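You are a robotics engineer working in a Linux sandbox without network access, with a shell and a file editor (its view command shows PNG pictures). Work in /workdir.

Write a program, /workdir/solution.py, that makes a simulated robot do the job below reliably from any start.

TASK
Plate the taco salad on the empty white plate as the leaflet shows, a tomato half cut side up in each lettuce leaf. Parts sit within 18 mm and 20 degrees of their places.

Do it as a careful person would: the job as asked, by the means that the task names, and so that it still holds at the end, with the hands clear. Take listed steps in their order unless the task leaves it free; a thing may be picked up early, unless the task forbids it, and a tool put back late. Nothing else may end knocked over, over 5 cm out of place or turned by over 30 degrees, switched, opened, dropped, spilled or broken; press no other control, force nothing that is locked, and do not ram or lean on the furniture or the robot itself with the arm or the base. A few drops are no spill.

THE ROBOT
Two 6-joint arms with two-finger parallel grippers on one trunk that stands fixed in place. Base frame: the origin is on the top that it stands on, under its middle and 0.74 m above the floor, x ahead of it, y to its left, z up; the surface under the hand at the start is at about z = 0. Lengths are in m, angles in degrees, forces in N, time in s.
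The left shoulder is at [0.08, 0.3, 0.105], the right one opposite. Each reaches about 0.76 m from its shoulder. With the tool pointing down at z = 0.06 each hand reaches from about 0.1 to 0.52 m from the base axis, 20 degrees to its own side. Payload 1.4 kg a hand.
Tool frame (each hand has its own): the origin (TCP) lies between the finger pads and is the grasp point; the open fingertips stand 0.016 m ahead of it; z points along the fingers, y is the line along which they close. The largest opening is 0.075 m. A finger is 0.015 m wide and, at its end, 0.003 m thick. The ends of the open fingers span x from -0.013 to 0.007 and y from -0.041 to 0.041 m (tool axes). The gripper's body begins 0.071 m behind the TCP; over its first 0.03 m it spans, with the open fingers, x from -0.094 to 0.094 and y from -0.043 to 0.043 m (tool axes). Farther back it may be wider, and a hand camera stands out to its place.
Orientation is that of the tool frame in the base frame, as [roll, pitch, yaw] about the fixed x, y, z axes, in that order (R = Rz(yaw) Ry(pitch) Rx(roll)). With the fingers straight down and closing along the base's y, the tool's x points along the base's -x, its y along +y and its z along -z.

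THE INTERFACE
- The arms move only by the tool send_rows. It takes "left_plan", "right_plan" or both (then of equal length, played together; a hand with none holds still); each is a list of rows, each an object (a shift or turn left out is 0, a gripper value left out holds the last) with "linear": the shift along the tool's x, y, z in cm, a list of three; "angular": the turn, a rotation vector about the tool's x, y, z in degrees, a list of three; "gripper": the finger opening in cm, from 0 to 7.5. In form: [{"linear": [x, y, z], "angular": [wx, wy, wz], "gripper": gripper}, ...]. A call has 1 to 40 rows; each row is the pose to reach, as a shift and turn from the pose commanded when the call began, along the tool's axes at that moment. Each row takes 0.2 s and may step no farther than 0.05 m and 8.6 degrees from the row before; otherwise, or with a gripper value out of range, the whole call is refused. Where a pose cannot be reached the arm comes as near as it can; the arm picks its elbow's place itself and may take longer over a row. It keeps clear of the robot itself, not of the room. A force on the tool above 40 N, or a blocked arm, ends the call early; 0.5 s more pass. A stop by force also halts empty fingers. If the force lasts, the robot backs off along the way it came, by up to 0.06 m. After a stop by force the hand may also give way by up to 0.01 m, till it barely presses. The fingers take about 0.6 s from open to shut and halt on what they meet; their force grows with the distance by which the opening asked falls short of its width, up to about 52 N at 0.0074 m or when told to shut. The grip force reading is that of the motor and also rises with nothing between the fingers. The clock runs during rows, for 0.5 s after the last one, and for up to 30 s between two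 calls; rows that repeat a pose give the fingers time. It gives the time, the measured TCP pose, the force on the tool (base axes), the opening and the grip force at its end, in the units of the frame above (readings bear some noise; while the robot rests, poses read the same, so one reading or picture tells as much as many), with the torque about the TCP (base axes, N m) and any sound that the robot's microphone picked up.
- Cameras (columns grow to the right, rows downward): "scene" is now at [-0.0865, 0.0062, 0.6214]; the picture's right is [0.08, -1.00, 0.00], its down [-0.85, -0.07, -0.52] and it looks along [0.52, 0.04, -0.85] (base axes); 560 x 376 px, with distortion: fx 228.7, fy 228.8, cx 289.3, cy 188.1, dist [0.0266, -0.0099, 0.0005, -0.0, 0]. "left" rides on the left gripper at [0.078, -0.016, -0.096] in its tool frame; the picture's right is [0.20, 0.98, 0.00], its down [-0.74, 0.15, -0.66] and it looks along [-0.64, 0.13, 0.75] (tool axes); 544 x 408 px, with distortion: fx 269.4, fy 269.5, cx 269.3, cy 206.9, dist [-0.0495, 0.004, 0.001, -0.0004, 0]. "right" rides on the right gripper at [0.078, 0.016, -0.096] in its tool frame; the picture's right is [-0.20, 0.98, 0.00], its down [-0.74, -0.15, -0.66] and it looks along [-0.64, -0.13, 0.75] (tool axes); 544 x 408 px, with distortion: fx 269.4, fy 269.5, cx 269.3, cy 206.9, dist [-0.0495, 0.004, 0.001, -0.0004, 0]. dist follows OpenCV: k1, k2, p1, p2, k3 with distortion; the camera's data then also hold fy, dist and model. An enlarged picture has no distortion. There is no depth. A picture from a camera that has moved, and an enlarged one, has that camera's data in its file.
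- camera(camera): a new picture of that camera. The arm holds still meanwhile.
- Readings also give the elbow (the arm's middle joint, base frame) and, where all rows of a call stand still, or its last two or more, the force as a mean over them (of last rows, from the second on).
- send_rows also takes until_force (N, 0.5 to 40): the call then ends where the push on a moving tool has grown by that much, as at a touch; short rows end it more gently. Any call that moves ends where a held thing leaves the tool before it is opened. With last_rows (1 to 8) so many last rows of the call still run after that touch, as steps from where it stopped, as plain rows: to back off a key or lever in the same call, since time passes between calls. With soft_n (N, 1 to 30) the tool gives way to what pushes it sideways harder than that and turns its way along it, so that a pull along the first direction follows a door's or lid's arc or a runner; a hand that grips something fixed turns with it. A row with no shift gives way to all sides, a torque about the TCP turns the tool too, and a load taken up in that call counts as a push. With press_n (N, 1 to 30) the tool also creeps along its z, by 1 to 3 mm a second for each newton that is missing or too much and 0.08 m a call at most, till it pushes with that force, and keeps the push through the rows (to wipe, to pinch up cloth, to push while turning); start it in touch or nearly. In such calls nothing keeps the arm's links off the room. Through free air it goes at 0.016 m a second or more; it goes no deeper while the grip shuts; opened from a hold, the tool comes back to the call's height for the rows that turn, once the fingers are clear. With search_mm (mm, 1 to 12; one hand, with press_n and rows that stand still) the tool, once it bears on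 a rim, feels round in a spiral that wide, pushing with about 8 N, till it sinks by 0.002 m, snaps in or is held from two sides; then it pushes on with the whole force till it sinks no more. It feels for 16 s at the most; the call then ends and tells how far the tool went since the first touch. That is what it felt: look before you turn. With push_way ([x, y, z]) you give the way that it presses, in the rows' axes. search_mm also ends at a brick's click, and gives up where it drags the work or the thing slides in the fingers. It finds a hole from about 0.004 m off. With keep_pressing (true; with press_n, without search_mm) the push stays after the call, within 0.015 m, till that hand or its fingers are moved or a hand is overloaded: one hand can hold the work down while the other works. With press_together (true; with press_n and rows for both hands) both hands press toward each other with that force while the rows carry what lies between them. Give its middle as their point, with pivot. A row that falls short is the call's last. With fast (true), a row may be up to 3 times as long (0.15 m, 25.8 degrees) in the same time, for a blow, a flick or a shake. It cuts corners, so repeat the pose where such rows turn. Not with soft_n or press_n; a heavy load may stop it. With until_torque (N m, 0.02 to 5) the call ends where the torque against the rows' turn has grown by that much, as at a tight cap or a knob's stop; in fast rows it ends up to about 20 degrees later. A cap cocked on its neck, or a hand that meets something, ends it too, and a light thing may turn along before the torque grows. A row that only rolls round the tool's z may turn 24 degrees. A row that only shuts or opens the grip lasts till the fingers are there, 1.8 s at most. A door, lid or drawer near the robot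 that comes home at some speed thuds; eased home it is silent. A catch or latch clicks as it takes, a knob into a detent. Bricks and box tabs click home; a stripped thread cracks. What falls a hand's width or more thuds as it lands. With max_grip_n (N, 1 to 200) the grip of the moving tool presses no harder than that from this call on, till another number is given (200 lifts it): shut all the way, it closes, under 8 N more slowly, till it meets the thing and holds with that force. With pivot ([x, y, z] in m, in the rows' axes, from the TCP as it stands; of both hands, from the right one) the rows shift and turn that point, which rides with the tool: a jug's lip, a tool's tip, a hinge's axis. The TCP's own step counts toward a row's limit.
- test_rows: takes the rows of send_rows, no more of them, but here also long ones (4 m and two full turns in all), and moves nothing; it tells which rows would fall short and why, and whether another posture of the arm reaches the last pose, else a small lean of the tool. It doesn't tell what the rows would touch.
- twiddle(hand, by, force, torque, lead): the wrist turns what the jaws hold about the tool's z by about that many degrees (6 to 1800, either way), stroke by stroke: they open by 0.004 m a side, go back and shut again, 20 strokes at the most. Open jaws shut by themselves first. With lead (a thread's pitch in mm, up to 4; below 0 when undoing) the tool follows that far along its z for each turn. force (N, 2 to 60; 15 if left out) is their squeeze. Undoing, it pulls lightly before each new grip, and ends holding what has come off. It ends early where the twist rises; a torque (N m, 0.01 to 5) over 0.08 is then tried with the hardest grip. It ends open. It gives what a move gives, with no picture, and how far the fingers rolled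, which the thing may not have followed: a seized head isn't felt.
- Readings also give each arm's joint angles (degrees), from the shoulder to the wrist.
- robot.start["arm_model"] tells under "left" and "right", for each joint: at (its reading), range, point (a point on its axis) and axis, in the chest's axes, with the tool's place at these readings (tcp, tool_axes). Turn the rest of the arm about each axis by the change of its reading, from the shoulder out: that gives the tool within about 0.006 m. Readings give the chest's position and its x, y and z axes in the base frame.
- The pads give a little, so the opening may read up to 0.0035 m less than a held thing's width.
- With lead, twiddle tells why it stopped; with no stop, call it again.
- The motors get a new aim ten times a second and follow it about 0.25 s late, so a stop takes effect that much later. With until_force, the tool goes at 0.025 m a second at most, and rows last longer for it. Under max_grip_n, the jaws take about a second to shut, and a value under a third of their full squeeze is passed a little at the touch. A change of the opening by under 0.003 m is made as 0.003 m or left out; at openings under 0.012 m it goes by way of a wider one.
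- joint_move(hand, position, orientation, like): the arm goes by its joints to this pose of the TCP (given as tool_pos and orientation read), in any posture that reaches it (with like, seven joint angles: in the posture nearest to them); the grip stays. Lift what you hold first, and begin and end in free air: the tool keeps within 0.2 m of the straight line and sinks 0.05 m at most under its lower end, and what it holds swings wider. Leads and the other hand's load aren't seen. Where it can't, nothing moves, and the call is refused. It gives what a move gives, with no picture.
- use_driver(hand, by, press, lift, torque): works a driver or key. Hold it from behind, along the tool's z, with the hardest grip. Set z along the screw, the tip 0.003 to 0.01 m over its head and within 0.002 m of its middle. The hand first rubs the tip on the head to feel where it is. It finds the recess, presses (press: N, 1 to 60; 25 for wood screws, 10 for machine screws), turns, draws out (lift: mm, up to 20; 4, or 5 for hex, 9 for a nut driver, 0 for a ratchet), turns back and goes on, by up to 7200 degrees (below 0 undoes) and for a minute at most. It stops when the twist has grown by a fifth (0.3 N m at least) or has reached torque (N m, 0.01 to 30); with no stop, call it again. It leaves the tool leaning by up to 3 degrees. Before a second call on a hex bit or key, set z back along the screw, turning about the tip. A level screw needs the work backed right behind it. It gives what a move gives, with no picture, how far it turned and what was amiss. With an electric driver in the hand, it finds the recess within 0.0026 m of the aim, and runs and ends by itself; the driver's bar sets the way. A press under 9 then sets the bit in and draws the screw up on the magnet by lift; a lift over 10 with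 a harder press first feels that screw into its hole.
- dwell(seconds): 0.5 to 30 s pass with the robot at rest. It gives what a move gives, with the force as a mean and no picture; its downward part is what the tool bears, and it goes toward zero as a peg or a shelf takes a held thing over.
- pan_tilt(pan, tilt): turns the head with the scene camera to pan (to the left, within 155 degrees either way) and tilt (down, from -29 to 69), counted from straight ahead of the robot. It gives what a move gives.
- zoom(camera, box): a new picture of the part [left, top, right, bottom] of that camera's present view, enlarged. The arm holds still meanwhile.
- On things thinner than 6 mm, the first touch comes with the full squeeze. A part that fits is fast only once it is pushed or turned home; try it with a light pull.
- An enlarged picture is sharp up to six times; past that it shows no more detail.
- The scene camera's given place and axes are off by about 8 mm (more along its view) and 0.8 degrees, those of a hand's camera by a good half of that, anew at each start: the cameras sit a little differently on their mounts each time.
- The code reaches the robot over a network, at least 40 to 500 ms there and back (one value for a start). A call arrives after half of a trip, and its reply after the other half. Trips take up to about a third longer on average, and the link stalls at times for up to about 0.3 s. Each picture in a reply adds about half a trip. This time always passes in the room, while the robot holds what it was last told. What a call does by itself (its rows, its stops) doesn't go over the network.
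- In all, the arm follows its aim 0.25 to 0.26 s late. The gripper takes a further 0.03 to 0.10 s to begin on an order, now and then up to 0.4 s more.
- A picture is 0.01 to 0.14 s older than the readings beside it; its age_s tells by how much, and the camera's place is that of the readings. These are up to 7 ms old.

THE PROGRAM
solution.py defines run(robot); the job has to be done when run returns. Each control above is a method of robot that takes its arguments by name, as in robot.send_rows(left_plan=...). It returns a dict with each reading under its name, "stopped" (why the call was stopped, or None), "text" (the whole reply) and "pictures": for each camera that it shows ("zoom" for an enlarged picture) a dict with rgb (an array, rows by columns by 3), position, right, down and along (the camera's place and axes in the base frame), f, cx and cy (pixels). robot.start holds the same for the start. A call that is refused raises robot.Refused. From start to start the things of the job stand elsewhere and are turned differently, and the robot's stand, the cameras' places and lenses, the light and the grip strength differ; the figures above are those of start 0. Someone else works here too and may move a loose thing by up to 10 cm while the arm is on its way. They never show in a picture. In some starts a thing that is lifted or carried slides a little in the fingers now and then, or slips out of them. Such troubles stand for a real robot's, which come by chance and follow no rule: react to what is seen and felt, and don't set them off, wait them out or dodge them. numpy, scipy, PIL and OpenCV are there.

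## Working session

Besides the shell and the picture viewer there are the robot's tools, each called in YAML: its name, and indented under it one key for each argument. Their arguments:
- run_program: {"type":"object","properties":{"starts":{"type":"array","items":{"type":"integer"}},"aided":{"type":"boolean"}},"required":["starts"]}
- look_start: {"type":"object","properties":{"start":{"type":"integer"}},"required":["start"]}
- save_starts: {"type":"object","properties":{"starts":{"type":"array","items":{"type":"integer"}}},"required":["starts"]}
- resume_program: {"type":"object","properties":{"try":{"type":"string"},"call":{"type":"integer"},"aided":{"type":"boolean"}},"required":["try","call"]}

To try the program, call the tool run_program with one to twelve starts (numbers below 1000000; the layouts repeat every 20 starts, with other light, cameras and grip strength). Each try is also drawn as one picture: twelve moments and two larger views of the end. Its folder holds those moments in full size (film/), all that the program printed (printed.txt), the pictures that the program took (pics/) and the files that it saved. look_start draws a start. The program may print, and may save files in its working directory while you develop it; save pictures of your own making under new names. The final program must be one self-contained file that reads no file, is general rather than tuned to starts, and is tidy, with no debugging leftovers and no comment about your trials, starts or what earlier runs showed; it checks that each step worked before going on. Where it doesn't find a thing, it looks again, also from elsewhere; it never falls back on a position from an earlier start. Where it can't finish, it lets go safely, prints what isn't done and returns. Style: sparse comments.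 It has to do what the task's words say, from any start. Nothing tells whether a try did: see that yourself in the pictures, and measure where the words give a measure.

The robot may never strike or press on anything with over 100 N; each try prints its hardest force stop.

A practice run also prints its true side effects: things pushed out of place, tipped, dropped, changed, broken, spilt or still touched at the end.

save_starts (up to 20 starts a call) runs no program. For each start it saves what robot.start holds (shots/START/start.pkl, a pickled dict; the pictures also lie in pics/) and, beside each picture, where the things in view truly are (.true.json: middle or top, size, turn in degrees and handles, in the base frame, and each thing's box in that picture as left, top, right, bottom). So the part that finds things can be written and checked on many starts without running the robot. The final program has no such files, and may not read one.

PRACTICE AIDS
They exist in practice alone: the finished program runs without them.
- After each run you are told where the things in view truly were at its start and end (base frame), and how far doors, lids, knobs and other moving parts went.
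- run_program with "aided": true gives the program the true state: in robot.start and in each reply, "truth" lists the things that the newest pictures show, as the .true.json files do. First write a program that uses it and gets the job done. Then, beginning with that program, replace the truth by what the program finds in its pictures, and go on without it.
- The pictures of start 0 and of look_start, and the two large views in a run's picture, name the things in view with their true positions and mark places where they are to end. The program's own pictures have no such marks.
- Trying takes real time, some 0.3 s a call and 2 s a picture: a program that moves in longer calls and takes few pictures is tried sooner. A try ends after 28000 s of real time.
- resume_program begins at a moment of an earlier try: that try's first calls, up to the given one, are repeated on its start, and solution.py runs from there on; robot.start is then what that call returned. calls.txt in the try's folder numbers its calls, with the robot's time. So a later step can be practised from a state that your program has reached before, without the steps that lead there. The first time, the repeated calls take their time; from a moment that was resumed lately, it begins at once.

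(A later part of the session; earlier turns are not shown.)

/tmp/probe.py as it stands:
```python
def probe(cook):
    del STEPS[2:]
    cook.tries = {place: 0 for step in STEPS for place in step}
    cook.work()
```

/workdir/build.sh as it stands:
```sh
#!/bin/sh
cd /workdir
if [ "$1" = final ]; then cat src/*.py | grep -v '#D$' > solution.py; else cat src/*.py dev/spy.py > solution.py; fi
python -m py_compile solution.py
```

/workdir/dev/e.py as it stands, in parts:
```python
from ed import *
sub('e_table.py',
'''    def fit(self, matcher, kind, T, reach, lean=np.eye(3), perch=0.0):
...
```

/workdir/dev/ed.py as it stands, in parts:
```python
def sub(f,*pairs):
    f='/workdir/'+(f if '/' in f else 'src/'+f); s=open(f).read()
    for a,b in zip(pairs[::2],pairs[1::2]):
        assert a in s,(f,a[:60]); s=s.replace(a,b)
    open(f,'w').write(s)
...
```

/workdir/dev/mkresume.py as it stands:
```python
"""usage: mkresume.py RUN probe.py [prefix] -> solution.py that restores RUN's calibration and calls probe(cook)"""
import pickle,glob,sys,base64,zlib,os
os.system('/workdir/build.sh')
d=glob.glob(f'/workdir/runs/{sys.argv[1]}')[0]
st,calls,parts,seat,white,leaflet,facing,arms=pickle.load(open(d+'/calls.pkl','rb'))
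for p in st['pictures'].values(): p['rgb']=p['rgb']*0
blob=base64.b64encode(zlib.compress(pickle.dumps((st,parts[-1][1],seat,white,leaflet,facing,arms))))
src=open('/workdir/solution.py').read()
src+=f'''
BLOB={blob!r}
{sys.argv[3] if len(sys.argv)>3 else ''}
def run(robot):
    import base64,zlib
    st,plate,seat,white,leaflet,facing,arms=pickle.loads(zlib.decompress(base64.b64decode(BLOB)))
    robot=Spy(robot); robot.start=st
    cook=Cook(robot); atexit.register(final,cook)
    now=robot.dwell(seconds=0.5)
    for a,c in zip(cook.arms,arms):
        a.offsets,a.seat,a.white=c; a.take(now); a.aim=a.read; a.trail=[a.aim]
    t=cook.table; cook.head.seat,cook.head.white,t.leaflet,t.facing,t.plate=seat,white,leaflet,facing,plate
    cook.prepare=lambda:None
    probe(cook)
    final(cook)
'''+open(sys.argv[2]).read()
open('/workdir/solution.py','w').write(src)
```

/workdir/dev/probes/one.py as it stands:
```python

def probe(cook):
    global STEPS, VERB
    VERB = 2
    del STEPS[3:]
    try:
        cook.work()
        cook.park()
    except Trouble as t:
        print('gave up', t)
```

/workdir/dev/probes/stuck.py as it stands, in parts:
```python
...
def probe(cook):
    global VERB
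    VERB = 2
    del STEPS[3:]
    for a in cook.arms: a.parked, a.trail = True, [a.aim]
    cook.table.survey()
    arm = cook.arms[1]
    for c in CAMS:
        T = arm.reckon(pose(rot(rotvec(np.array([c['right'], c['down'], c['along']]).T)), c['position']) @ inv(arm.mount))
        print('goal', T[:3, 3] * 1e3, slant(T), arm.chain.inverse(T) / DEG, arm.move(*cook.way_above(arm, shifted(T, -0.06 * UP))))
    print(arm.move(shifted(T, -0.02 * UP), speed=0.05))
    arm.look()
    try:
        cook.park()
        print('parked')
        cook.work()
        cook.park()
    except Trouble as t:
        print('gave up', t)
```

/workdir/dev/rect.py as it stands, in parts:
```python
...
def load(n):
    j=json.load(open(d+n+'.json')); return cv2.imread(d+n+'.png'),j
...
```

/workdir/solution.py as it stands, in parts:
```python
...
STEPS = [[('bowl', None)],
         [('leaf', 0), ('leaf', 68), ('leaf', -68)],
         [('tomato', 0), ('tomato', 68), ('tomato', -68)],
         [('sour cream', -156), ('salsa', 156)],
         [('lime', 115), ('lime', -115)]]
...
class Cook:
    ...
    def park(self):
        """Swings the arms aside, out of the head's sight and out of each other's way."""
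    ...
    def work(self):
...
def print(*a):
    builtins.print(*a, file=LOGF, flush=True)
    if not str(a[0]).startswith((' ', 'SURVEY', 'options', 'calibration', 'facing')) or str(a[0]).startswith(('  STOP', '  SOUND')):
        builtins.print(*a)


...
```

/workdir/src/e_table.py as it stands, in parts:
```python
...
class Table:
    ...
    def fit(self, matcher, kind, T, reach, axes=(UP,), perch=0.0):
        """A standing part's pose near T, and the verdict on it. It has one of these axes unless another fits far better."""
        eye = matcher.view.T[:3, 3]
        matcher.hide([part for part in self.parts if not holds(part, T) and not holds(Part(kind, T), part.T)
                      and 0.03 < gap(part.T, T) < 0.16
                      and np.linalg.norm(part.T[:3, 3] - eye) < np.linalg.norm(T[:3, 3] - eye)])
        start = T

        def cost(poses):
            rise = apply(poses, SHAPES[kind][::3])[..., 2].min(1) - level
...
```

```bash
cd /workdir/dev; awk 'length>120' ../src/*.py | grep -v '#D$'; python - <<'EOF'
from ed import *
sub('e_table.py','''"""A standing part's pose near T, and the verdict on it. It has one of these axes unless another fits far better."""''','''"""A standing part's pose near T, and the verdict on it. Its axis is one of these unless they fit far worse."""''')
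EOF
awk 'length>120' ../src/*.py | grep -v '#D$'; python mkresume.py 098_start334 probes/one.py
```

```text
        """A standing part's pose near T, and the verdict on it. It has one of these axes unless another fits far better."""
```

resume_program:
  try: "097_start334"
  call: 311
  aided: true

```text
start 334: the program ran to its end; ended at 666 s after 129 calls; force stops 0; side effects: none; picture: runs/103_start334/film.png
truly, at the start (base frame, m): serving plate middle [0.39, 0.113, 0.012], turned -138.0 degrees; filled tortilla bowl middle [0.66, 0.354, 0.034], turned -158.0 degrees; salsa pot middle [0.406, 0.377, 0.015], turned 48.0 degrees; sour cream pot middle [0.537, 0.289, 0.022], turned -126.0 degrees; lettuce leaf middle [0.169, 0.037, 0.018], turned 164.0 degrees; vine tomato half middle [0.044, -0.144, 0.01], turned -50.0 degrees; lettuce leaf middle [0.194, -0.087, 0.018], turned 135.0 degrees; vine tomato half middle [0.201, -0.277, 0.01], turned -179.0 degrees; lettuce leaf middle [0.296, -0.136, 0.018], turned -23.0 degrees; vine tomato half middle [0.17, -0.134, 0.015], turned -135.0 degrees; lime wedge middle [0.11, -0.117, 0.019], turned -135.0 degrees; lime wedge middle [0.072, -0.078, 0.019], turned -129.0 degrees; prep board middle [0.606, 0.291, 0.004], turned -142.0 degrees; prep board middle [0.18, -0.103, 0.004], turned -135.0 degrees; plating leaflet middle [0.584, -0.093, 0.133], turned -135.0 degrees; checked tea towel middle [0.78, 0.472, 0.024], its own corners [[0.769, 0.411, 0.001], [0.706, 0.57, 0.001], [0.679, 0.478, 0.001], [0.956, 0.386, 0.001]], 17% lying open
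truly, at the end (base frame, m): serving plate middle [0.366, 0.195, 0.012], turned -138.0 degrees; filled tortilla bowl middle [0.361, 0.191, 0.033], turned -133.0 degrees; salsa pot middle [0.406, 0.377, 0.015], turned 48.0 degrees; sour cream pot middle [0.537, 0.289, 0.022], turned -126.0 degrees; lettuce leaf middle [0.452, 0.231, 0.017], turned 113.0 degrees; vine tomato half middle [0.453, 0.232, 0.017], turned 39.0 degrees; lettuce leaf middle [0.33, 0.108, 0.017], turned -22.0 degrees; vine tomato half middle [0.432, 0.129, 0.017], turned 14.0 degrees; lettuce leaf middle [0.434, 0.132, 0.017], turned -128.0 degrees; vine tomato half middle [0.331, 0.108, 0.017], turned -113.0 degrees; lime wedge middle [0.11, -0.119, 0.019], turned -135.0 degrees; lime wedge middle [0.071, -0.08, 0.019], turned -129.0 degrees
the left arm finds no way with the tomato; looking again
FINAL tries {('tomato', 68): 1.6} cpu 27
SCORE bow6/2 lea4/7 lea2/0 lea3/1 tom2 tom4 tom3
```

```bash
cd /workdir; grep -v refused runs/103_start334/log.txt | cut -c1-190 | head -60
```

```text
  try bowl [406.9 218.6  41.9] 0.6 0.7 1.0
  try bowl [403.1 127.3  42. ] 0.62 0.95 1.0
  try bowl [355.9 191.8  32.5] 0.32 0.51 1.0
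  try bowl [308.3  93.5  32.9] 0.62 1.74 1.0
  try bowl [415.6 122.7  32.9] 0.41 0.79 0.17
  try bowl [304.8  94.4  42.4] 0.58 1.48 0.91
  try bowl [  66.1 -111.9   31.1] 0.73 1.91 1.0
  try bowl [ 34.9 -58.1  31.1] 0.69 1.53 0.84
  try bowl [ 105.  -139.3   31.1] 0.53 1.12 0.56
  try bowl [ 40.9 -55.7  30.8] 0.7 1.6 1.0
  try bowl [394.7  76.4  33. ] 0.38 0.54 0.23
  try bowl [304.6  91.3  33. ] 0.46 1.47 0.51
  try bowl [406.3 129.1  33. ] 0.61 1.58 0.73
  try bowl [386.3  77.8  42.4] 0.67 1.62 0.98
  try salsa [394.5 373.6  18.5] 0.13 0.17 1.0
  try salsa [766.2 512.3  19. ] 0.38 1.04 0.38
  try salsa [ -13.9 -142.3   18.7] 0.8 1.04 0.04
  try salsa [  33.2 -167.8   19. ] 0.38 1.04 0.12
  try salsa [418.1 120.8  21.1] 0.45 1.4 0.58
  try salsa [324.   70.5  21. ] 0.53 1.04 0.02
  try sour cream [531.4 278.4  19. ] 0.38 1.34 0.27
  try sour cream [533.4 291.4  19.2] 0.04 0.09 1.0
  try leaf [445.5 230.   16.7] 0.53 0.3 0.62
  try leaf [428.5 132.4  16.4] 0.32 0.34 0.91
  try leaf [324.8 107.4  16.9] 0.34 0.42 1.0
  try leaf [ 103.9 -115.2   17.3] 0.76 2.68 1.0
  try leaf [ 63.1 -80.4  16.9] 0.76 2.68 1.0
  try leaf [ 102.6 -139.6   17.3] 0.63 2.48 0.59
  try leaf [ 65.2 -78.   16.7] 0.75 2.66 1.0
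  try lime [ 107.7 -120.3   18.9] 0.34 0.32 1.0
  try lime [ 68.5 -82.1  18.8] 0.34 0.33 1.0
  try tomato [427.6 129.8  16.5] 0.24 0.54 1.0
  try tomato [327.1 107.6  16.7] 0.26 0.39 1.0
  try tomato [  39.  -140.8    9.7] 0.28 0.14 1.0
SURVEY 12 11  worst tomato 0.54 bow2/5 lea4/3 lea1/3 lea1/4 tom2/5 tom2/4
options [(6.8, 68, 'l', False), (42.4, 68, 'r', False)]
  hover tomato True (0.24 1.00) shift [-0.9 -5.4  8.1] z 8.7 tilt 33 | err [-1.9 -7.2  7.8] yaw -16 ttilt 40 z 0.01
the left arm finds no way with the tomato; looking again
SURVEY 55 11  worst bowl 0.48 bow3/5 lea4/4 lea1/3 lea1/4 tom5/2 tom4/2
options [(11.5, 68, 'r', True), (28.8, 68, 'l', True)]
  hover tomato True (0.03 1.00) shift [ 0.9 -2.3  1.7] z 2.0 tilt 35 | err [-0.3 -4.4  1.2] yaw -15 ttilt 40 z 0.01
  miss [-0.4 -0.3 -1.3] [ 0.4 -0.3  0.2]
  at [-0.1  1.8  1.3] [-0.9, 0.9, 0.7] None
  shut True 0.0293 1.7 tilt 8 opening 52 elbow 135
  set down 2.5 tilt 30 lean 10 off [0.  0.  0.1] elbow 107
  detour 13 0.82 0.78
  in hand 0.08 [-0.1  0.2 -0.1] [-0.  0.  0.] 0.0293 2.2 | err [-6.3 -0.6 -3. ] yaw -17 ttilt 15 z 0.067
  rim [38, 38] 37 [ 0.2 -0.   1.5]
  set down 2.4 tilt 30 lean 10 off [0.  0.  0.1] elbow 107
  miss [ 0.7 -0.5  1.3] [ 0.1 -0.2  0. ]
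  at [-1.4 -0.9 -0.5] [0.6, 0.3, 0.8] None
  rim [24, 24] 24 [-0.3  0.4  1. ]
  put (0.11 1.00) [ 1.2 -2.6  3.1] yaw -1 tilt 0 | err [-6.7 -1.1  3.5] yaw -17 ttilt 0 z 0.008
SURVEY 97 11  worst bowl 0.49 bow2/5 lea4/3 lea1/3 lea1/4 tom5/2 tom4/2
options [(3.2, 68, 'l', False), (42.8, 68, 'r', False)]
  hover tomato True (0.02 1.00) shift [-0.1 -2.3  2.5] z 2.9 tilt 0 | err [-4.9 -3.6  3.2] yaw -43 ttilt 0 z 0.008
  miss [0.3 0.2 1.7] [-0.2 -0.2 -0.1]
  at [-0.2 -0.9  0.2] [0.1, -0.2, 0.9] None
  touch 29.3 0.6
  shut True 0.028 4.5 tilt 0 opening 52 elbow 122
```

```bash
cd /workdir/dev; sed -e 's/^    arm.look()$/    arm.look(); print("before", arm.tool[:3,3]*1e3, len(arm.trail), arm.trail[0][:3,3]*1e3); arm.retrace(); print("after", arm.tool[:3,3]*1e3, slant(arm.tool)); arm.look()/' -e 's/^        cook.work()$/        pass/' probes/stuck.py > probes/retrace.py; cat probes/retrace.py | tail -16; python mkresume.py 098_start334 probes/retrace.py
```

```text
    del STEPS[3:]
    for a in cook.arms: a.parked, a.trail = True, [a.aim]
    cook.table.survey()
    arm = cook.arms[1]
    for c in CAMS:
        T = arm.reckon(pose(rot(rotvec(np.array([c['right'], c['down'], c['along']]).T)), c['position']) @ inv(arm.mount))
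        print('goal', T[:3, 3] * 1e3, slant(T), arm.chain.inverse(T) / DEG, arm.move(*cook.way_above(arm, shifted(T, -0.06 * UP))))
    print(arm.move(shifted(T, -0.02 * UP), speed=0.05))
    arm.look(); print("before", arm.tool[:3,3]*1e3, len(arm.trail), arm.trail[0][:3,3]*1e3); arm.retrace(); print("after", arm.tool[:3,3]*1e3, slant(arm.tool)); arm.look()
    try:
        cook.park()
        print('parked')
        pass
        cook.park()
    except Trouble as t:
        print('gave up', t)
```

resume_program:
  try: "097_start334"
  call: 311
  aided: true

```text
start 334: the program ran to its end; ended at 558 s after 21 calls; force stops 0; side effects: none; picture: runs/104_start334/film.png
truly, at the start (base frame, m): serving plate middle [0.39, 0.113, 0.012], turned -138.0 degrees; filled tortilla bowl middle [0.66, 0.354, 0.034], turned -158.0 degrees; salsa pot middle [0.406, 0.377, 0.015], turned 48.0 degrees; sour cream pot middle [0.537, 0.289, 0.022], turned -126.0 degrees; lettuce leaf middle [0.169, 0.037, 0.018], turned 164.0 degrees; vine tomato half middle [0.044, -0.144, 0.01], turned -50.0 degrees; lettuce leaf middle [0.194, -0.087, 0.018], turned 135.0 degrees; vine tomato half middle [0.201, -0.277, 0.01], turned -179.0 degrees; lettuce leaf middle [0.296, -0.136, 0.018], turned -23.0 degrees; vine tomato half middle [0.17, -0.134, 0.015], turned -135.0 degrees; lime wedge middle [0.11, -0.117, 0.019], turned -135.0 degrees; lime wedge middle [0.072, -0.078, 0.019], turned -129.0 degrees; prep board middle [0.606, 0.291, 0.004], turned -142.0 degrees; prep board middle [0.18, -0.103, 0.004], turned -135.0 degrees; plating leaflet middle [0.584, -0.093, 0.133], turned -135.0 degrees; checked tea towel middle [0.78, 0.472, 0.024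], its own corners [[0.769, 0.411, 0.001], [0.706, 0.57, 0.001], [0.679, 0.478, 0.001], [0.956, 0.386, 0.001]], 17% lying open
truly, at the end (base frame, m): serving plate middle [0.366, 0.195, 0.012], turned -138.0 degrees; filled tortilla bowl middle [0.361, 0.191, 0.033], turned -133.0 degrees; salsa pot middle [0.406, 0.377, 0.015], turned 48.0 degrees; sour cream pot middle [0.537, 0.289, 0.022], turned -126.0 degrees; lettuce leaf middle [0.452, 0.231, 0.017], turned 113.0 degrees; vine tomato half middle [0.04, -0.139, 0.01], turned -39.0 degrees; lettuce leaf middle [0.33, 0.108, 0.017], turned -22.0 degrees; vine tomato half middle [0.432, 0.129, 0.017], turned 14.0 degrees; lettuce leaf middle [0.434, 0.132, 0.017], turned -128.0 degrees; vine tomato half middle [0.331, 0.108, 0.017], turned -113.0 degrees; lime wedge middle [0.11, -0.119, 0.019], turned -135.0 degrees; lime wedge middle [0.071, -0.08, 0.019], turned -129.0 degrees
goal [  34.6 -147.5   83.1] 19 [ 71.6 -14.9 131.6  69.   71.7  28.4] True
goal [  36.2 -148.1   83.3] 14 [ 90.3  -5.9 122.8  73.5  80.7  -5.4] True
goal [  32.5 -151.2   82.2] 37 [128.9 -12.  130.7  72.5 125.3  42.3] True
True
before [  31.1 -152.8   60.9] 70 [ -36.6 -562.9  155.4]
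after [ -34.5 -564.1  149.3] 0
parked
FINAL tries {} cpu 7
SCORE bow6/2 lea4/7 lea2/0 lea3/1 tom2 tom103 tom3
```

```bash
cd /workdir/runs/097_start332; cat printed.txt; head -c 600 calls.txt; echo; grep -n "" calls.txt | sed -n 55,150p | cut -c1-160; ls pics | head -80 | tr '\n' ' '
```

```text
the fingers missed the bowl; looking again
the fingers missed the bowl; looking again
The taco salad is plated.
1 7.2 s send_rows
2 14.3 s send_rows
3 15.5 s pan_tilt
4 15.7 s camera
5 21.7 s send_rows
6 22.9 s dwell
7 23.1 s camera
8 26.3 s send_rows
9 27.4 s dwell
10 27.6 s camera
11 30.8 s send_rows
12 31.9 s dwell
13 32.1 s camera
14 34.7 s send_rows
15 35.9 s dwell
16 36.1 s camera
17 41.7 s send_rows
18 41.9 s camera
19 42.2 s zoom
20 48.4 s send_rows
21 49.6 s dwell
22 49.7 s camera
23 52.9 s send_rows
24 54.1 s dwell
25 54.3 s camera
26 57.5 s send_rows
27 58.7 s dwell
28 58.8 s camera
29 61.4 s send_rows
30 62.6 s dwell
31 62.7 s camera
32 68.5 s send_rows
33 68.7 s camera
34 69.1 s zoom
35 71.
55:55 102.0 s send_rows
56:56 103.7 s send_rows
57:57 109.9 s send_rows
58:58 111.0 s dwell
59:59 111.3 s camera
60:60 113.7 s send_rows
61:61 115.7 s send_rows
62:62 116.8 s dwell
63:63 118.3 s send_rows
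64:64 119.2 s send_rows
65:65 120.1 s send_rows
66:66 122.6 s send_rows
67:67 124.0 s send_rows
68:68 125.2 s dwell
69:69 125.4 s camera
70:70 131.1 s send_rows
71:71 131.3 s camera
72:72 131.6 s zoom
73:73 132.1 s zoom
74:74 132.8 s zoom
75:75 133.4 s zoom
76:76 134.2 s zoom
77:77 139.6 s send_rows
78:78 140.7 s dwell
79:79 140.9 s zoom
80:80 142.8 s send_rows
81:81 144.0 s send_rows
82:82 145.2 s dwell
83:83 146.9 s send_rows
84:84 148.0 s send_rows
85:85 148.9 s send_rows
86:86 151.0 s send_rows
87:87 152.2 s send_rows
88:88 153.7 s send_rows
89:89 154.8 s send_rows
90:90 155.8 s send_rows
91:91 157.6 s send_rows
92:92 162.9 s send_rows
93:93 163.1 s camera
94:94 163.4 s zoom
95:95 163.9 s zoom
96:96 164.6 s zoom
97:97 165.0 s zoom
98:98 165.7 s zoom
99:99 171.8 s send_rows
100:100 173.0 s dwell
101:101 173.1 s zoom
102:102 175.0 s send_rows
103:103 176.4 s send_rows
104:104 177.7 s dwell
105:105 179.4 s send_rows
106:106 180.5 s send_rows
107:107 181.6 s send_rows
108:108 183.8 s send_rows
109:109 186.0 s send_rows
110:110 186.9 s send_rows
111:111 187.8 s send_rows
112:112 189.5 s send_rows
113:113 195.2 s send_rows
114:114 195.4 s camera
115:115 195.7 s zoom
116:116 196.3 s zoom
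117:117 197.1 s zoom
118:118 197.5 s zoom
119:119 198.4 s zoom
120:120 204.2 s send_rows
121:121 205.4 s dwell
122:122 205.6 s zoom
123:123 207.5 s send_rows
124:124 209.0 s send_rows
125:125 210.1 s dwell
126:126 211.8 s send_rows
127:127 212.9 s send_rows
128:128 213.8 s send_rows
129:129 215.9 s send_rows
130:130 217.6 s send_rows
131:131 219.5 s send_rows
132:132 220.7 s dwell
133:133 220.9 s camera
134:134 222.5 s send_rows
135:135 223.8 s send_rows
136:136 224.9 s dwell
137:137 226.4 s send_rows
138:138 227.5 s send_rows
139:139 228.4 s send_rows
140:140 230.2 s send_rows
141:141 231.7 s send_rows
142:142 232.8 s dwell
143:143 233.0 s camera
144:144 238.6 s send_rows
145:145 238.8 s camera
146:146 239.1 s zoom
147:147 239.6 s zoom
148:148 240.2 s zoom
149:149 240.6 s zoom
150:150 241.2 s zoom
000_left.json 000_left.png 000_right.json 000_right.png 000_scene.json 000_scene.png 006_scene.json 006_scene.png 010_left.json 010_left.png 014_left.json 014_left.png 017_left.json 017_left.png 021_left.json 021_left.png 024_scene.json 024_scene.png 025_zoom.json 025_zoom.png 029_right.json 029_right.png 033_right.json 033_right.png 036_right.json 036_right.png 040_right.json 040_right.png 043_scene.json 043_scene.png 044_zoom.json 044_zoom.png 045_scene.json 045_scene.png 046_scene.json 046_scene.png 047_zoom.json 047_zoom.png 048_zoom.json 048_zoom.png 049_zoom.json 049_zoom.png 050_zoom.json 050_zoom.png 051_zoom.json 051_zoom.png 052_zoom.json 052_zoom.png 053_zoom.json 053_zoom.png 055_zoom.json 055_zoom.png 056_zoom.json 056_zoom.png 060_zoom.json 060_zoom.png 074_left.json 074_left.png 086_left.json 086_left.png 089_scene.json 089_scene.png 090_zoom.json 090_zoom.png 091_zoom.json 091_zoom.png 092_zoom.json 092_zoom.png 093_zoom.json 093_zoom.png 094_zoom.json 094_zoom.png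 098_zoom.json 098_zoom.png 114_scene.json 114_scene.png 115_zoom.json 115_zoom.png 116_zoom.json 116_zoom.png 
```

```bash
cd /workdir/runs/097_start332; ls pics/*.png | sed -n 28,62p | xargs -n1 basename | tr '\n' ' '; python - <<'EOF'
import cv2,glob,json,numpy as np
fs=[f for f in sorted(glob.glob('pics/*.png'))][20:60]
ims=[]
for f in fs:
    j=json.load(open(f[:-3]+'json'))
    if j['position'][2]<0.4 or 'scene' in f:
        im=cv2.resize(cv2.imread(f),(400,300)); cv2.putText(im,f[5:],(5,20),0,.6,(0,0,255),2); ims.append(im)
ims=ims[:12]
while len(ims)%4: ims.append(ims[0]*0)
cv2.imwrite('/workdir/pics/x.png',np.vstack([np.hstack(ims[i:i+4]) for i in range(0,len(ims),4)]))
EOF
```

```text
060_zoom.png 074_left.png 086_left.png 089_scene.png 090_zoom.png 091_zoom.png 092_zoom.png 093_zoom.png 094_zoom.png 098_zoom.png 114_scene.png 115_zoom.png 116_zoom.png 117_zoom.png 118_zoom.png 119_zoom.png 123_zoom.png 138_scene.png 139_zoom.png 140_zoom.png 141_zoom.png 142_zoom.png 143_zoom.png 146_zoom.png 159_left.png 170_left.png 172_scene.png 173_zoom.png 174_zoom.png 175_zoom.png 176_zoom.png 177_zoom.png 180_zoom.png 193_right.png 203_right.png 
```

View /workdir/pics/x.png

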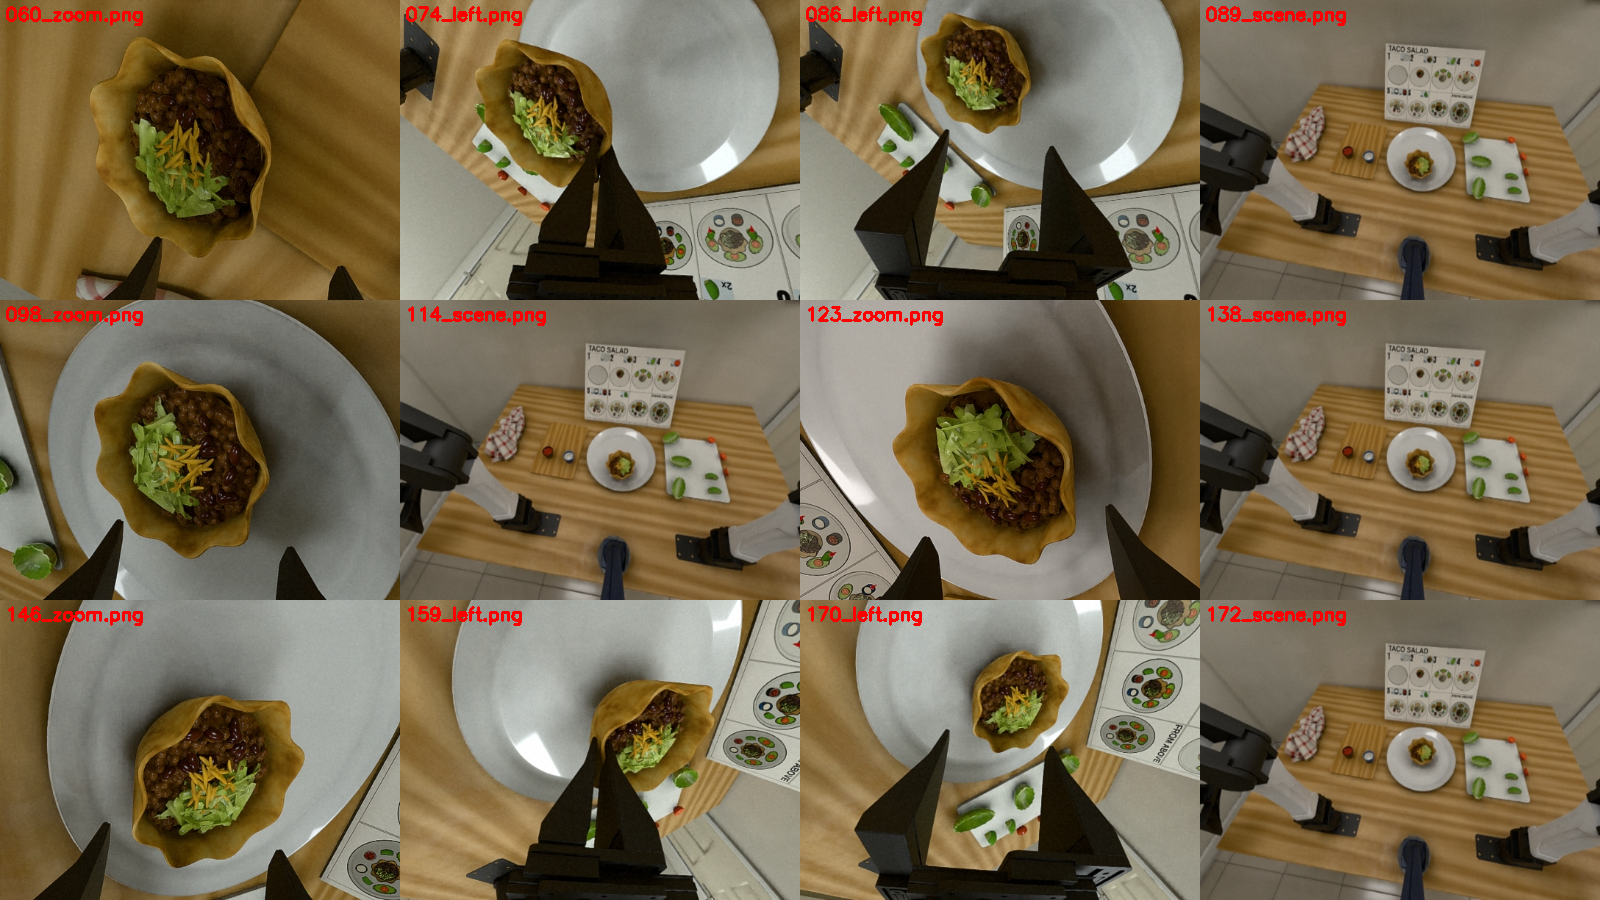

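```bash
cd /workdir; ./build.sh; echo "del STEPS[:]" >> solution.py; cat > dev/probes/bowl.py <<'EOF'

def probe(cook):
    global STEPS, VERB
    VERB = 2
    del STEPS[1:]
    cook.tries = {place: 1 for step in STEPS for place in step}
    try:
        cook.work()
        cook.park()
    except Trouble as t:
        print('gave up', t)
EOF
```

```text
(no output)
```

run_program:
  starts: [332]
  aided: true

```text
start 332: the program ran to its end; ended at 80 s after 47 calls; force stops 0; side effects: none; picture: runs/105_start332/film.png
truly, at the start (base frame, m): serving plate middle [0.344, 0.01, 0.012], turned -92.0 degrees; filled tortilla bowl middle [0.493, 0.336, 0.033], turned 88.0 degrees; salsa pot middle [0.311, 0.32, 0.022], turned -52.0 degrees; sour cream pot middle [0.302, 0.226, 0.022], turned 43.0 degrees; lettuce leaf middle [0.24, -0.22, 0.018], turned 163.0 degrees; vine tomato half middle [0.476, -0.385, 0.015], turned 121.0 degrees; lettuce leaf middle [0.35, -0.24, 0.018], turned -91.0 degrees; vine tomato half middle [0.405, -0.42, 0.01], turned 15.0 degrees; lettuce leaf middle [0.46, -0.207, 0.018], turned 126.0 degrees; vine tomato half middle [0.336, -0.417, 0.011], turned 8.0 degrees; lime wedge middle [0.311, -0.355, 0.019], turned -90.0 degrees; lime wedge middle [0.256, -0.355, 0.019], turned -84.0 degrees; prep board middle [0.354, 0.281, 0.004], turned -92.0 degrees; prep board middle [0.35, -0.295, 0.004], turned -90.0 degrees; checked tea towel middle [0.367, 0.535, 0.024], its own corners [[0.404, 0.484, 0.001], [0.246, 0.552, 0.001], [0.293, 0.468, 0.001], [0.553, 0.599, 0.001]], 17% lying open; plating leaflet middle [0.625, 0.0, 0.133], turned -90.0 degrees
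truly, at the end (base frame, m): serving plate middle [0.344, 0.01, 0.012], turned -92.0 degrees; filled tortilla bowl middle [0.493, 0.336, 0.033], turned 88.0 degrees; salsa pot middle [0.311, 0.32, 0.022], turned -52.0 degrees; sour cream pot middle [0.302, 0.226, 0.022], turned 43.0 degrees; lettuce leaf middle [0.24, -0.22, 0.018], turned 163.0 degrees; vine tomato half middle [0.476, -0.385, 0.015], turned 121.0 degrees; lettuce leaf middle [0.35, -0.24, 0.018], turned -91.0 degrees; vine tomato half middle [0.405, -0.42, 0.01], turned 15.0 degrees; lettuce leaf middle [0.46, -0.207, 0.018], turned 126.0 degrees; vine tomato half middle [0.336, -0.417, 0.011], turned 8.0 degrees; lime wedge middle [0.311, -0.355, 0.019], turned -90.0 degrees; lime wedge middle [0.256, -0.355, 0.019], turned -84.0 degrees; checked tea towel middle [0.367, 0.535, 0.024], its own corners [[0.404, 0.484, 0.001], [0.246, 0.552, 0.001], [0.293, 0.468, 0.001], [0.553, 0.599, 0.001]], 17% lying open
The taco salad is plated.
FINAL tries {} cpu 9
SCORE
```

```bash
cd /workdir/dev; python mkresume.py 105_start332 probes/bowl.py
```

```text
(no output)
```

resume_program:
  try: "097_start332"
  call: 70
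  aided: true

```text
start 332: the program ran to its end; ended at 189 s after 45 calls; force stops 0; side effects: none; picture: runs/106_start332/film.png
truly, at the start (base frame, m): serving plate middle [0.344, 0.01, 0.012], turned -92.0 degrees; filled tortilla bowl middle [0.493, 0.336, 0.033], turned 88.0 degrees; salsa pot middle [0.311, 0.32, 0.022], turned -52.0 degrees; sour cream pot middle [0.302, 0.226, 0.022], turned 43.0 degrees; lettuce leaf middle [0.24, -0.22, 0.018], turned 163.0 degrees; vine tomato half middle [0.476, -0.385, 0.015], turned 121.0 degrees; lettuce leaf middle [0.35, -0.24, 0.018], turned -91.0 degrees; vine tomato half middle [0.405, -0.42, 0.01], turned 15.0 degrees; lettuce leaf middle [0.46, -0.207, 0.018], turned 126.0 degrees; vine tomato half middle [0.336, -0.417, 0.011], turned 8.0 degrees; lime wedge middle [0.311, -0.355, 0.019], turned -90.0 degrees; lime wedge middle [0.256, -0.355, 0.019], turned -84.0 degrees; prep board middle [0.354, 0.281, 0.004], turned -92.0 degrees; prep board middle [0.35, -0.295, 0.004], turned -90.0 degrees; checked tea towel middle [0.367, 0.535, 0.024], its own corners [[0.404, 0.484, 0.001], [0.246, 0.552, 0.001], [0.293, 0.468, 0.001], [0.553, 0.599, 0.001]], 17% lying open; plating leaflet middle [0.625, 0.0, 0.133], turned -90.0 degrees
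truly, at the end (base frame, m): serving plate middle [0.344, 0.01, 0.012], turned -92.0 degrees; filled tortilla bowl middle [0.342, 0.01, 0.033], turned -92.0 degrees; salsa pot middle [0.311, 0.32, 0.022], turned -52.0 degrees; sour cream pot middle [0.302, 0.226, 0.022], turned 43.0 degrees; lettuce leaf middle [0.24, -0.22, 0.018], turned 163.0 degrees; vine tomato half middle [0.476, -0.385, 0.015], turned 121.0 degrees; lettuce leaf middle [0.35, -0.24, 0.018], turned -91.0 degrees; vine tomato half middle [0.405, -0.42, 0.01], turned 15.0 degrees; lettuce leaf middle [0.46, -0.207, 0.018], turned 126.0 degrees; vine tomato half middle [0.336, -0.417, 0.011], turned 8.0 degrees; lime wedge middle [0.311, -0.355, 0.019], turned -90.0 degrees; lime wedge middle [0.256, -0.355, 0.019], turned -84.0 degrees; checked tea towel middle [0.367, 0.535, 0.024], its own corners [[0.404, 0.484, 0.001], [0.246, 0.552, 0.001], [0.293, 0.468, 0.001], [0.553, 0.599, 0.001]], 17% lying open
  STOP 22 stopped in row 7 (left hand): the held thing left the tool; the commanded pose is now the measured one
  STOP 31 stopped in row 4 (left hand): the held thing left the tool; the commanded pose is now the measured one
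FINAL tries {('bowl', None): 2.0} cpu 9
SCORE bow2/-2
```

```bash
cd /workdir; grep -v -E "refused|  try" runs/106_start332/log.txt | cut -c1-190 | head -70; cat src/f_plan.py
```

```text
SURVEY 12 11  worst leaf 0.58 
options [(2.9, None, 'l', False), (2.9, None, 'r', False)]
  hover bowl True (0.38 0.99) shift [-0.5 -5.5  0.6] z 6.6 tilt 0 | err [ -0.9 -10.3   0.6] yaw 1 ttilt 0 z 0.033
  miss [3.9 1.9 2.2] [-0.5 -0.2  0.3]
  at [-0.9 -0.4  0.1] [-0.2, 0.3, 1.0] None
  narrowed 0.0075 2.7
  STOP 22 stopped in row 7 (left hand): the held thing left the tool; the commanded pose is now the measured one
  SHORT []
  canted 0.0073 3.5
  canted 0.0075 3.9
  shut True 0.0075 3.9 tilt 26 opening 29 elbow 109
  set down 1.4 tilt 26 lean 0 off [ 0.  0. -0.] elbow 81
  detour 0 0.06 0.06
  in hand 0.42 [0.3 1.6 0.3] [-1.6  1.5 -1.6] 0.0075 3.9 | err [-2.5 -4.   1.9] yaw 1 ttilt 2 z 0.062
  rim [49, 49] 47 [ 0.4 -1.2 -1. ]
  set down 1.6 tilt 28 lean 0 off [0. 0. 0.] elbow 83
  miss [ 2.6  1.9 -2.7] [ 1.2 -0.4 -0.2]
  STOP 31 stopped in row 4 (left hand): the held thing left the tool; the commanded pose is now the measured one
  SHORT []
  rim [90, 89] 89 [-0.2 -0.8 -0.1]
  put (0.34 1.00) [-0.7 -2.1  0.3] yaw -2 tilt 0 | err [-2.  -8.6  0.3] yaw -0 ttilt 0 z 0.033
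SURVEY 44 11  worst leaf 0.4 bow1/3
FINAL tries {('bowl', None): 2.0} cpu 9
SCORE bow2/-2


# ---------------------------------------------------------------- planning

# The leaflet's steps: each part with its bearing from the plate's middle, counted from the far side.
STEPS = [[('bowl', None)],
         [('leaf', 0), ('leaf', 68), ('leaf', -68)],
         [('tomato', 0), ('tomato', 68), ('tomato', -68)],
         [('sour cream', -156), ('salsa', 156)],
         [('lime', 115), ('lime', -115)]]
CIRCLE = 0.091
FACING = {'bowl': -90 * DEG, 'leaf': 90 * DEG, 'lime': -90 * DEG}
PERIOD = {'bowl': 360 * DEG, 'leaf': 180 * DEG, 'lime': 360 * DEG}
FOOTPRINT = {'bowl': (0.059, 0.059), 'leaf': (0.0425, 0.023), 'lime': (0.023, 0.014), 'tomato': (0.0155, 0.0155),
             'salsa': (0.0225, 0.0225), 'sour cream': (0.0225, 0.0225)}
WIDTH = {'bowl': 0.007, 'leaf': 0.046, 'lime': 0.042, 'tomato': 0.0304, 'salsa': 0.045, 'sour cream': 0.045}
# The grip force, in N, for the parts that are firm enough to shut on.
SQUEEZE = {'lime': 4, 'salsa': 6, 'sour cream': 6}
# How far a part may lean when it is set down, in degrees.
LEAN = {'bowl': 0, 'leaf': 12, 'lime': 8, 'tomato': 20, 'salsa': 3, 'sour cream': 3}
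HAND_BALLS = np.array([[0, 0, 0, 0.025], [-0.004, 0, -0.06, 0.068],
                       [0.071, 0, -0.1, 0.036], [-0.045, 0, -0.092, 0.081]])
NEVER = 1e3


def grasps(kind):
    """Tool poses in the part's frame, by style and spin; those of one style differ by the part's symmetry."""
    def grasp(spin, roll, pitch, point, depth):
        R = rot_z(spin * DEG) @ rot([roll * DEG, 0, 0]) @ rot([0, pitch * DEG, 0]) @ DOWN
        return pose(R, point + R @ [0.002, 0, depth - 0.016])

    pitches = (-30, -20, -10, 0, 10, 20, 30)
    if kind == 'bowl':
        return np.array([[grasp(fold + side * 90, side * 26, pitch, heading(fold * DEG) * 0.0475 + 0.016 * UP, 0.008)]
                         for fold in np.arange(22.5, 360, 45) for side in (-1, 1) for pitch in (-12, 0, 12)])
    if kind == 'lime':
        return np.array([[grasp(spin, roll, pitch, np.array([0, -0.0045, -0.004]), 0.004)]
                         for spin in (-90, 90) for roll in (-5, 0, 5) for pitch in (-55, -45, *pitches, 45, 55)])
    if kind == 'leaf':
        return np.array([[grasp(spin, roll, pitch, 0.01 * UP, 0.013) for spin in (0, 180)]
                         for roll in (-8, 0, 8) for pitch in pitches])
    if kind == 'tomato':
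        return np.array([[grasp(spin, roll, pitch, 0.007 * UP, 0.0095) for spin in range(0, 360, 15)]
                         for roll in (-10, 0, 10) for pitch in (-50, -40, *pitches, 40, 50)])
    return np.array([[grasp(spin, roll, pitch, 0.005 * UP, 0.011) for spin in range(0, 360, 15)]
                     for roll in (-4, 0, 4) for pitch in pitches])


GRASPS = {kind: grasps(kind) for kind in STOCK}


def canted(tools, bowl):
    """The tool poses, leaned away from the bowl about the fingertips till its wall jams between the fingers."""
    tips = tools @ pose(p=0.016 * UP)
    out = (tips - bowl.T)[..., :3, 3] * [1, 1, 0]
    out /= np.linalg.norm(out, axis=-1, keepdims=True)
    angle = 16 * DEG + np.maximum(0, -out @ bowl.T[:3, 2])
    turn = rot(np.cross(UP, out) * angle[..., None])
    return pose(turn @ tips[..., :3, :3], tips[..., :3, 3]) @ pose(p=-0.016 * UP)


class Planner:
    """Chooses grasps and set-down poses that the arms reach with room to spare."""

    def __init__(self, table, arms):
        self.table, self.arms = table, arms
        self.failed = []

    def avoid(self, arm, tool, cost, spread=0.25):
        self.failed.append((arm, tool, cost, spread))

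    def shunned(self, arm, tools, around):
        """The cost of these tool poses for being like those that have failed here."""
        return sum(cost / (1 + (turn_from(T, tools) / spread) ** 2) for which, T, cost, spread in self.failed
                   if which is arm and gap(T, around) < 0.07)

    def body_room(self, tools):
        """Roughly how far the hand stays from the head's post and the arms' feet."""
        balls, rooms = apply(tools, HAND_BALLS[:, :3]), []
        for start, way, radius in [(np.zeros(3), np.array([-0.16, 0, 0.6]), 0.03),
                                   *((arm.chain.base, 0.098 * UP, 0.062) for arm in self.arms)]:
            share = np.clip((balls - start) @ way / (way @ way), 0, 1)
            rooms.append(np.linalg.norm(balls - start - share[..., None] * way, axis=-1) - radius - HAND_BALLS[:, 3])
        return np.min(rooms, (0, -1))

    def wall_room(self, tools):
        """How far the hand stays from the wall behind the leaflet."""
        ahead = apply(inv(self.table.leaflet) @ tools, np.array([[-0.048, 0, -0.16], [0.0, 0, -0.06]]))[..., 0]
        return SHEET[2, 0] - 0.115 - ahead.max(-1)

    def way(self, arm, goal):
        """Poses that lead high over the table and round the post to this one, drawn in if the wall may be near."""
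        stops = [shifted(T, UP * max(0, 0.125 - T[2, 3])) for T in (arm.tool, goal)]
        if self.table.leaflet is None or self.wall_room(arm.between(*stops)).min() < 0.01:
            bearings = [np.arctan2(*(T[:3, 3] - arm.chain.base)[1::-1]) for T in stops]
            stops[1:1] = [arm.folded(arm.outward * max(arm.outward * bearing, -1.0)) for bearing in bearings]
        for i in range(len(stops) - 1, 0, -1):
            leg = arm.between(stops[i - 1], stops[i])
            room = self.body_room(leg)
            if room.min() < min(0.02, room[0] - 0.002, room[-1] - 0.002) and abs(leg[room.argmin(), 1, 3]) < 0.2:
                stops.insert(i, shifted(leg[room.argmin()], [0.04 - room.min(), 0, 0]))
        return [*stops, goal]

    def rooms(self, points, part, around):
        """How far these sets of points stay from each thing but this part; around is the pose that it has or gets."""
        table = self.table
        x, y, z = np.moveaxis(apply(inv(table.leaflet), points), -1, 0)
        out = np.linalg.norm(points[..., :2] - table.plate[:2], axis=-1)
        rooms = [np.maximum(0.48 * z - 0.88 * x - 0.012, np.abs(y) - 0.22),
                 np.maximum(np.abs(out - 0.142) - 0.004, z - 0.022)]
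        for other in table.parts:
            if other is not part and gap(other.T, around) < 0.26:
                a, b = FOOTPRINT[other.kind]
                x, y, _ = np.moveaxis((points - other.T[:3, 3]) @ rot_z(yaw_of(other.T)), -1, 0)
                size = np.hypot(x / a, y / b) + 1e-6
                aside = (size - 1) * size / (np.hypot(x / a ** 2, y / b ** 2) + 1e-6)
                if part and part.kind == 'tomato' and holds(other, around):
                    aside = np.abs(aside) - 0.002
                rooms.append(np.maximum(aside, z - other.points[:, 2].max()))
        return np.min(rooms, -1)

    def hand_rooms(self, tools, opening, part, around):
        """The same for the hand at these poses and on its way there, and for its body over the table."""
        fingers = np.vstack([finger_points(opening, -1), finger_points(opening, 1)])
        points = apply(tools, np.vstack([BODY, fingers, fingers[::3] - 0.025 * UP]))
        return np.vstack([self.rooms(points, part, around), points[:, :len(BODY), 2].min(1) - 0.015])

    def costs(self, arm, tools, extra, opening, part, around, level, wanted):
        """The cost of each tool pose, from its reach, its tilt and the room round the hand."""
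        slack = arm.slack(tools)[1]
        tips = apply(tools, np.array([[x, side * opening / 2, 0.016] for x in (-0.006, 0.005) for side in (-1, 1)]))
        cost = (extra + (np.arccos(-tools[:, 2, 2].clip(-1, 1)) / (22 * DEG)) ** 2 + NEVER * (slack < 0)
                + np.maximum(0, 1 - slack / (6 * DEG)) ** 2 + 4 * np.maximum(0, 1 - slack / (1.5 * DEG)) ** 2
                + (np.maximum(0, 0.012 - np.minimum(self.body_room(tools), self.wall_room(tools))) / 0.007) ** 2
                + (np.maximum(0, level + 0.003 - tips[..., 2].min(1)) / 0.002) ** 2)
        order = np.argsort(cost)
        cost[order[600:]] += NEVER
        order = order[cost[order] < NEVER]
        if len(order):
            rooms = self.hand_rooms(tools[order], opening, part, around)
            cost[order] += ((np.maximum(0, wanted - rooms.min(0)) / 0.0025) ** 2
                            + (((0.014 - rooms.clip(0, 0.014)) / 0.009) ** 2).sum(0))
        return cost

    def set_down(self, arm, part, grasp, target, free, keep=None):
        """The cheapest way to stand the part on the target with this grasp: its cost and the tool's pose.

        Given a planned pose to keep near, it may twist and lean more, as the grasp is never quite the planned one."""
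        kind, width, lean = part.kind, WIDTH[part.kind], LEAN[part.kind]
        period = 15 * DEG if free or kind not in PERIOD else PERIOD[kind]
        spins = wrap(np.arange(round(2 * np.pi / period)) * period)
        twists, sizes = np.zeros(1), [lean / 2, lean] if lean else []
        if keep is not None:
            twists, sizes = np.radians([0, -6, 6] if period > 1 else [0]), [*sizes, lean + 3, lean + 7]
        leans = np.vstack([[0, 0, 0], *(ring(size * DEG, 0, count=8) for size in sizes)])
        nudges = np.zeros((1, 3))
        if kind in ('leaf', 'lime') and not free:
            nudges = np.vstack([nudges, ring(0.0035, 0, count=8)]) @ target[:3, :3].T
        level = apply(target, SHAPES[kind])[:, 2].min()
        turns = target[:3, :3] @ rot_z(np.add.outer(spins, twists).ravel())
        poses = resting(kind, pose(rot(leans) @ turns[:, None], target[:3, 3]), level)
        poses = shifted(poses[:, :, None], nudges)
        turning = np.add.outer((kind in ('bowl', 'lime')) * np.sqrt(np.abs(spins)), 2.0 * (twists != 0))
        leaning = 1.5 * (np.linalg.norm(leans, axis=1) / (max(lean, 4) * DEG)) ** 2
        extra = (turning.reshape(-1, 1, 1) + leaning[:, None] + 0.7 * nudges.any(1)).ravel()
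        tools = poses.reshape(-1, 4, 4) @ grasp
        extra = extra + turn_from(keep, tools) + self.shunned(arm, tools, target)
        cost = self.costs(arm, tools, extra, width + 0.007, part, target, level, 0.005)
        return cost.min(), tools[cost.argmin()]

    def transfer(self, arm, part, target, free=False, keep=None):
        """The cheapest way for this arm to bring the part to the target: its cost and the tool's pose at the pick."""
        styles = GRASPS[part.kind]
        tools = (part.T @ styles).reshape(-1, 4, 4)
        extra = turn_from(keep, tools) + self.shunned(arm, tools, part.T)
        setting = WIDTH[part.kind] + 0.011, part, part.T, part.points[:, 2].min(), 0.006
        if part.kind == 'bowl':
            over_lettuce = styles[:, 0, 0, 3] > 0
            extra = extra + over_lettuce + self.costs(arm, canted(tools, part), -4, *setting)
        picks = self.costs(arm, tools, extra, *setting).reshape(styles.shape[:2])
        best = (NEVER, None)
        for style in np.argsort(picks.min(1)):
            if picks[style].min() < best[0]:
                grasp = styles[style, picks[style].argmin()]
                cost = picks[style].min() + self.set_down(arm, part, grasp, target, free)[0]
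                if cost < best[0]:
                    best = (cost, part.T @ grasp)
        return best

    def halfway(self, part, target):
        """A free spot that both arms reach, before the plate or on it."""
        table = self.table
        grid = np.array([[x, y, 0.0] for x in np.arange(-0.3, 0.11, 0.015) for y in np.arange(-0.18, 0.181, 0.015)])
        size, out = max(FOOTPRINT[part.kind]), np.linalg.norm(grid, axis=1)
        keep = (out < 0.125 - min(FOOTPRINT[part.kind]) - 0.005) | (out > 0.15 + size) & (grid[:, 0] < 0)
        spots, on_plate = apply(table.layout, grid[keep]), out[keep] < 0.13
        room = np.array([min([gap(other.T, pose(p=spot)) - max(FOOTPRINT[other.kind]) for other in table.parts
                              if other is not part] + [np.linalg.norm(spot) - 0.135]) for spot in spots])
        far = np.max([np.abs(np.linalg.norm(spots - arm.chain.base, axis=1) - 0.32) for arm in self.arms], 0)
        cost = (far / 0.08) ** 2 + (np.maximum(0, size + 0.03 - room) / 0.015) ** 2 + 1.0 * on_plate
        best = cost.argmin()
        return resting(part.kind, pose(target[:3, :3], spots[best]), FLOOR * on_plate[best])

    def detour(self, arm, part, start, end):
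        """The stops of a way between two tool poses that carries the part over as few others as may be."""
        direct, seat = arm.between(start, end), inv(start) @ part.T
        aside = heading(np.arctan2(*(end - start)[1::-1, 3]) + np.pi / 2)
        ways = [[start, end]] + [[start, shifted(middle, by * aside), end] for middle in direct[15:46:15]
                                 for by in np.arange(-0.15, 0.16, 0.03) if abs(by) < gap(start, end) - 0.02]
        paths = [np.concatenate([arm.between(A, B)[::2] for A, B in zip(way, way[1:])]) for way in ways]
        margins = np.array([[arm.slack(path)[1].min() / 5, self.body_room(path).min() - 0.015,
                             self.wall_room(path).min() - 0.075] for path in paths])
        costs = NEVER * (margins < np.minimum(margins[0] - 0.002, 0)).any(1)
        for i, path in enumerate(paths):
            spots = (path @ seat)[:, :2, 3]
            risk = 1 + 1.0 * (np.abs(np.linalg.norm(spots - self.table.plate[:2], axis=1) - 0.135) < 0.02)
            risk += 100 * np.maximum(0, 1 - self.body_room(path) / 0.012)
            for other in self.table.parts:
                room = np.linalg.norm(spots - other.T[:2, 3], axis=1) - max(FOOTPRINT[other.kind])
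                weight = 0 if other is part else 30 if other.kind == 'bowl' else 6
                risk += weight * np.clip(1 - (room - 0.7 * min(FOOTPRINT[part.kind])) / 0.012, 0, 1)
            costs[i] += np.linalg.norm(np.diff(spots, axis=0), axis=1) @ risk[1:] + 0.05 * (i > 0)
        log('  detour', costs.argmin(), round(costs[0], 2), round(costs.min(), 2), level=1 if costs.argmin() else 2)  #D
        return ways[costs.argmin()]

    def route(self, arm, part, start, end):
        """Poses that carry the part low from above one tool pose to above another."""
        grasp, stops = inv(part.T) @ start, self.detour(arm, part, start, end)
        shape = apply(inv(grasp), SHAPES[part.kind][::4])
        sag = np.clip(arm.aim[2, 3] - arm.read[2, 3] + 0.002, 0.011, 0.025)
        for height in sag + np.array([0.031, 0.046, 0.069]):
            raised = [shifted(T, UP * (height - apply(T, shape)[:, 2].min())) for T in stops]
            path = arm.leaned(np.concatenate([arm.between(A, B)[2::3] for A, B in zip(raised, raised[1:])]))
            if all(self.rooms(apply(T, shape), part, T).min() > 0.007
                   and self.hand_rooms(T[None], arm.width, part, T).min() > 0.007 for T in shifted(path, -sag * UP)):
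                break
        return raised
```

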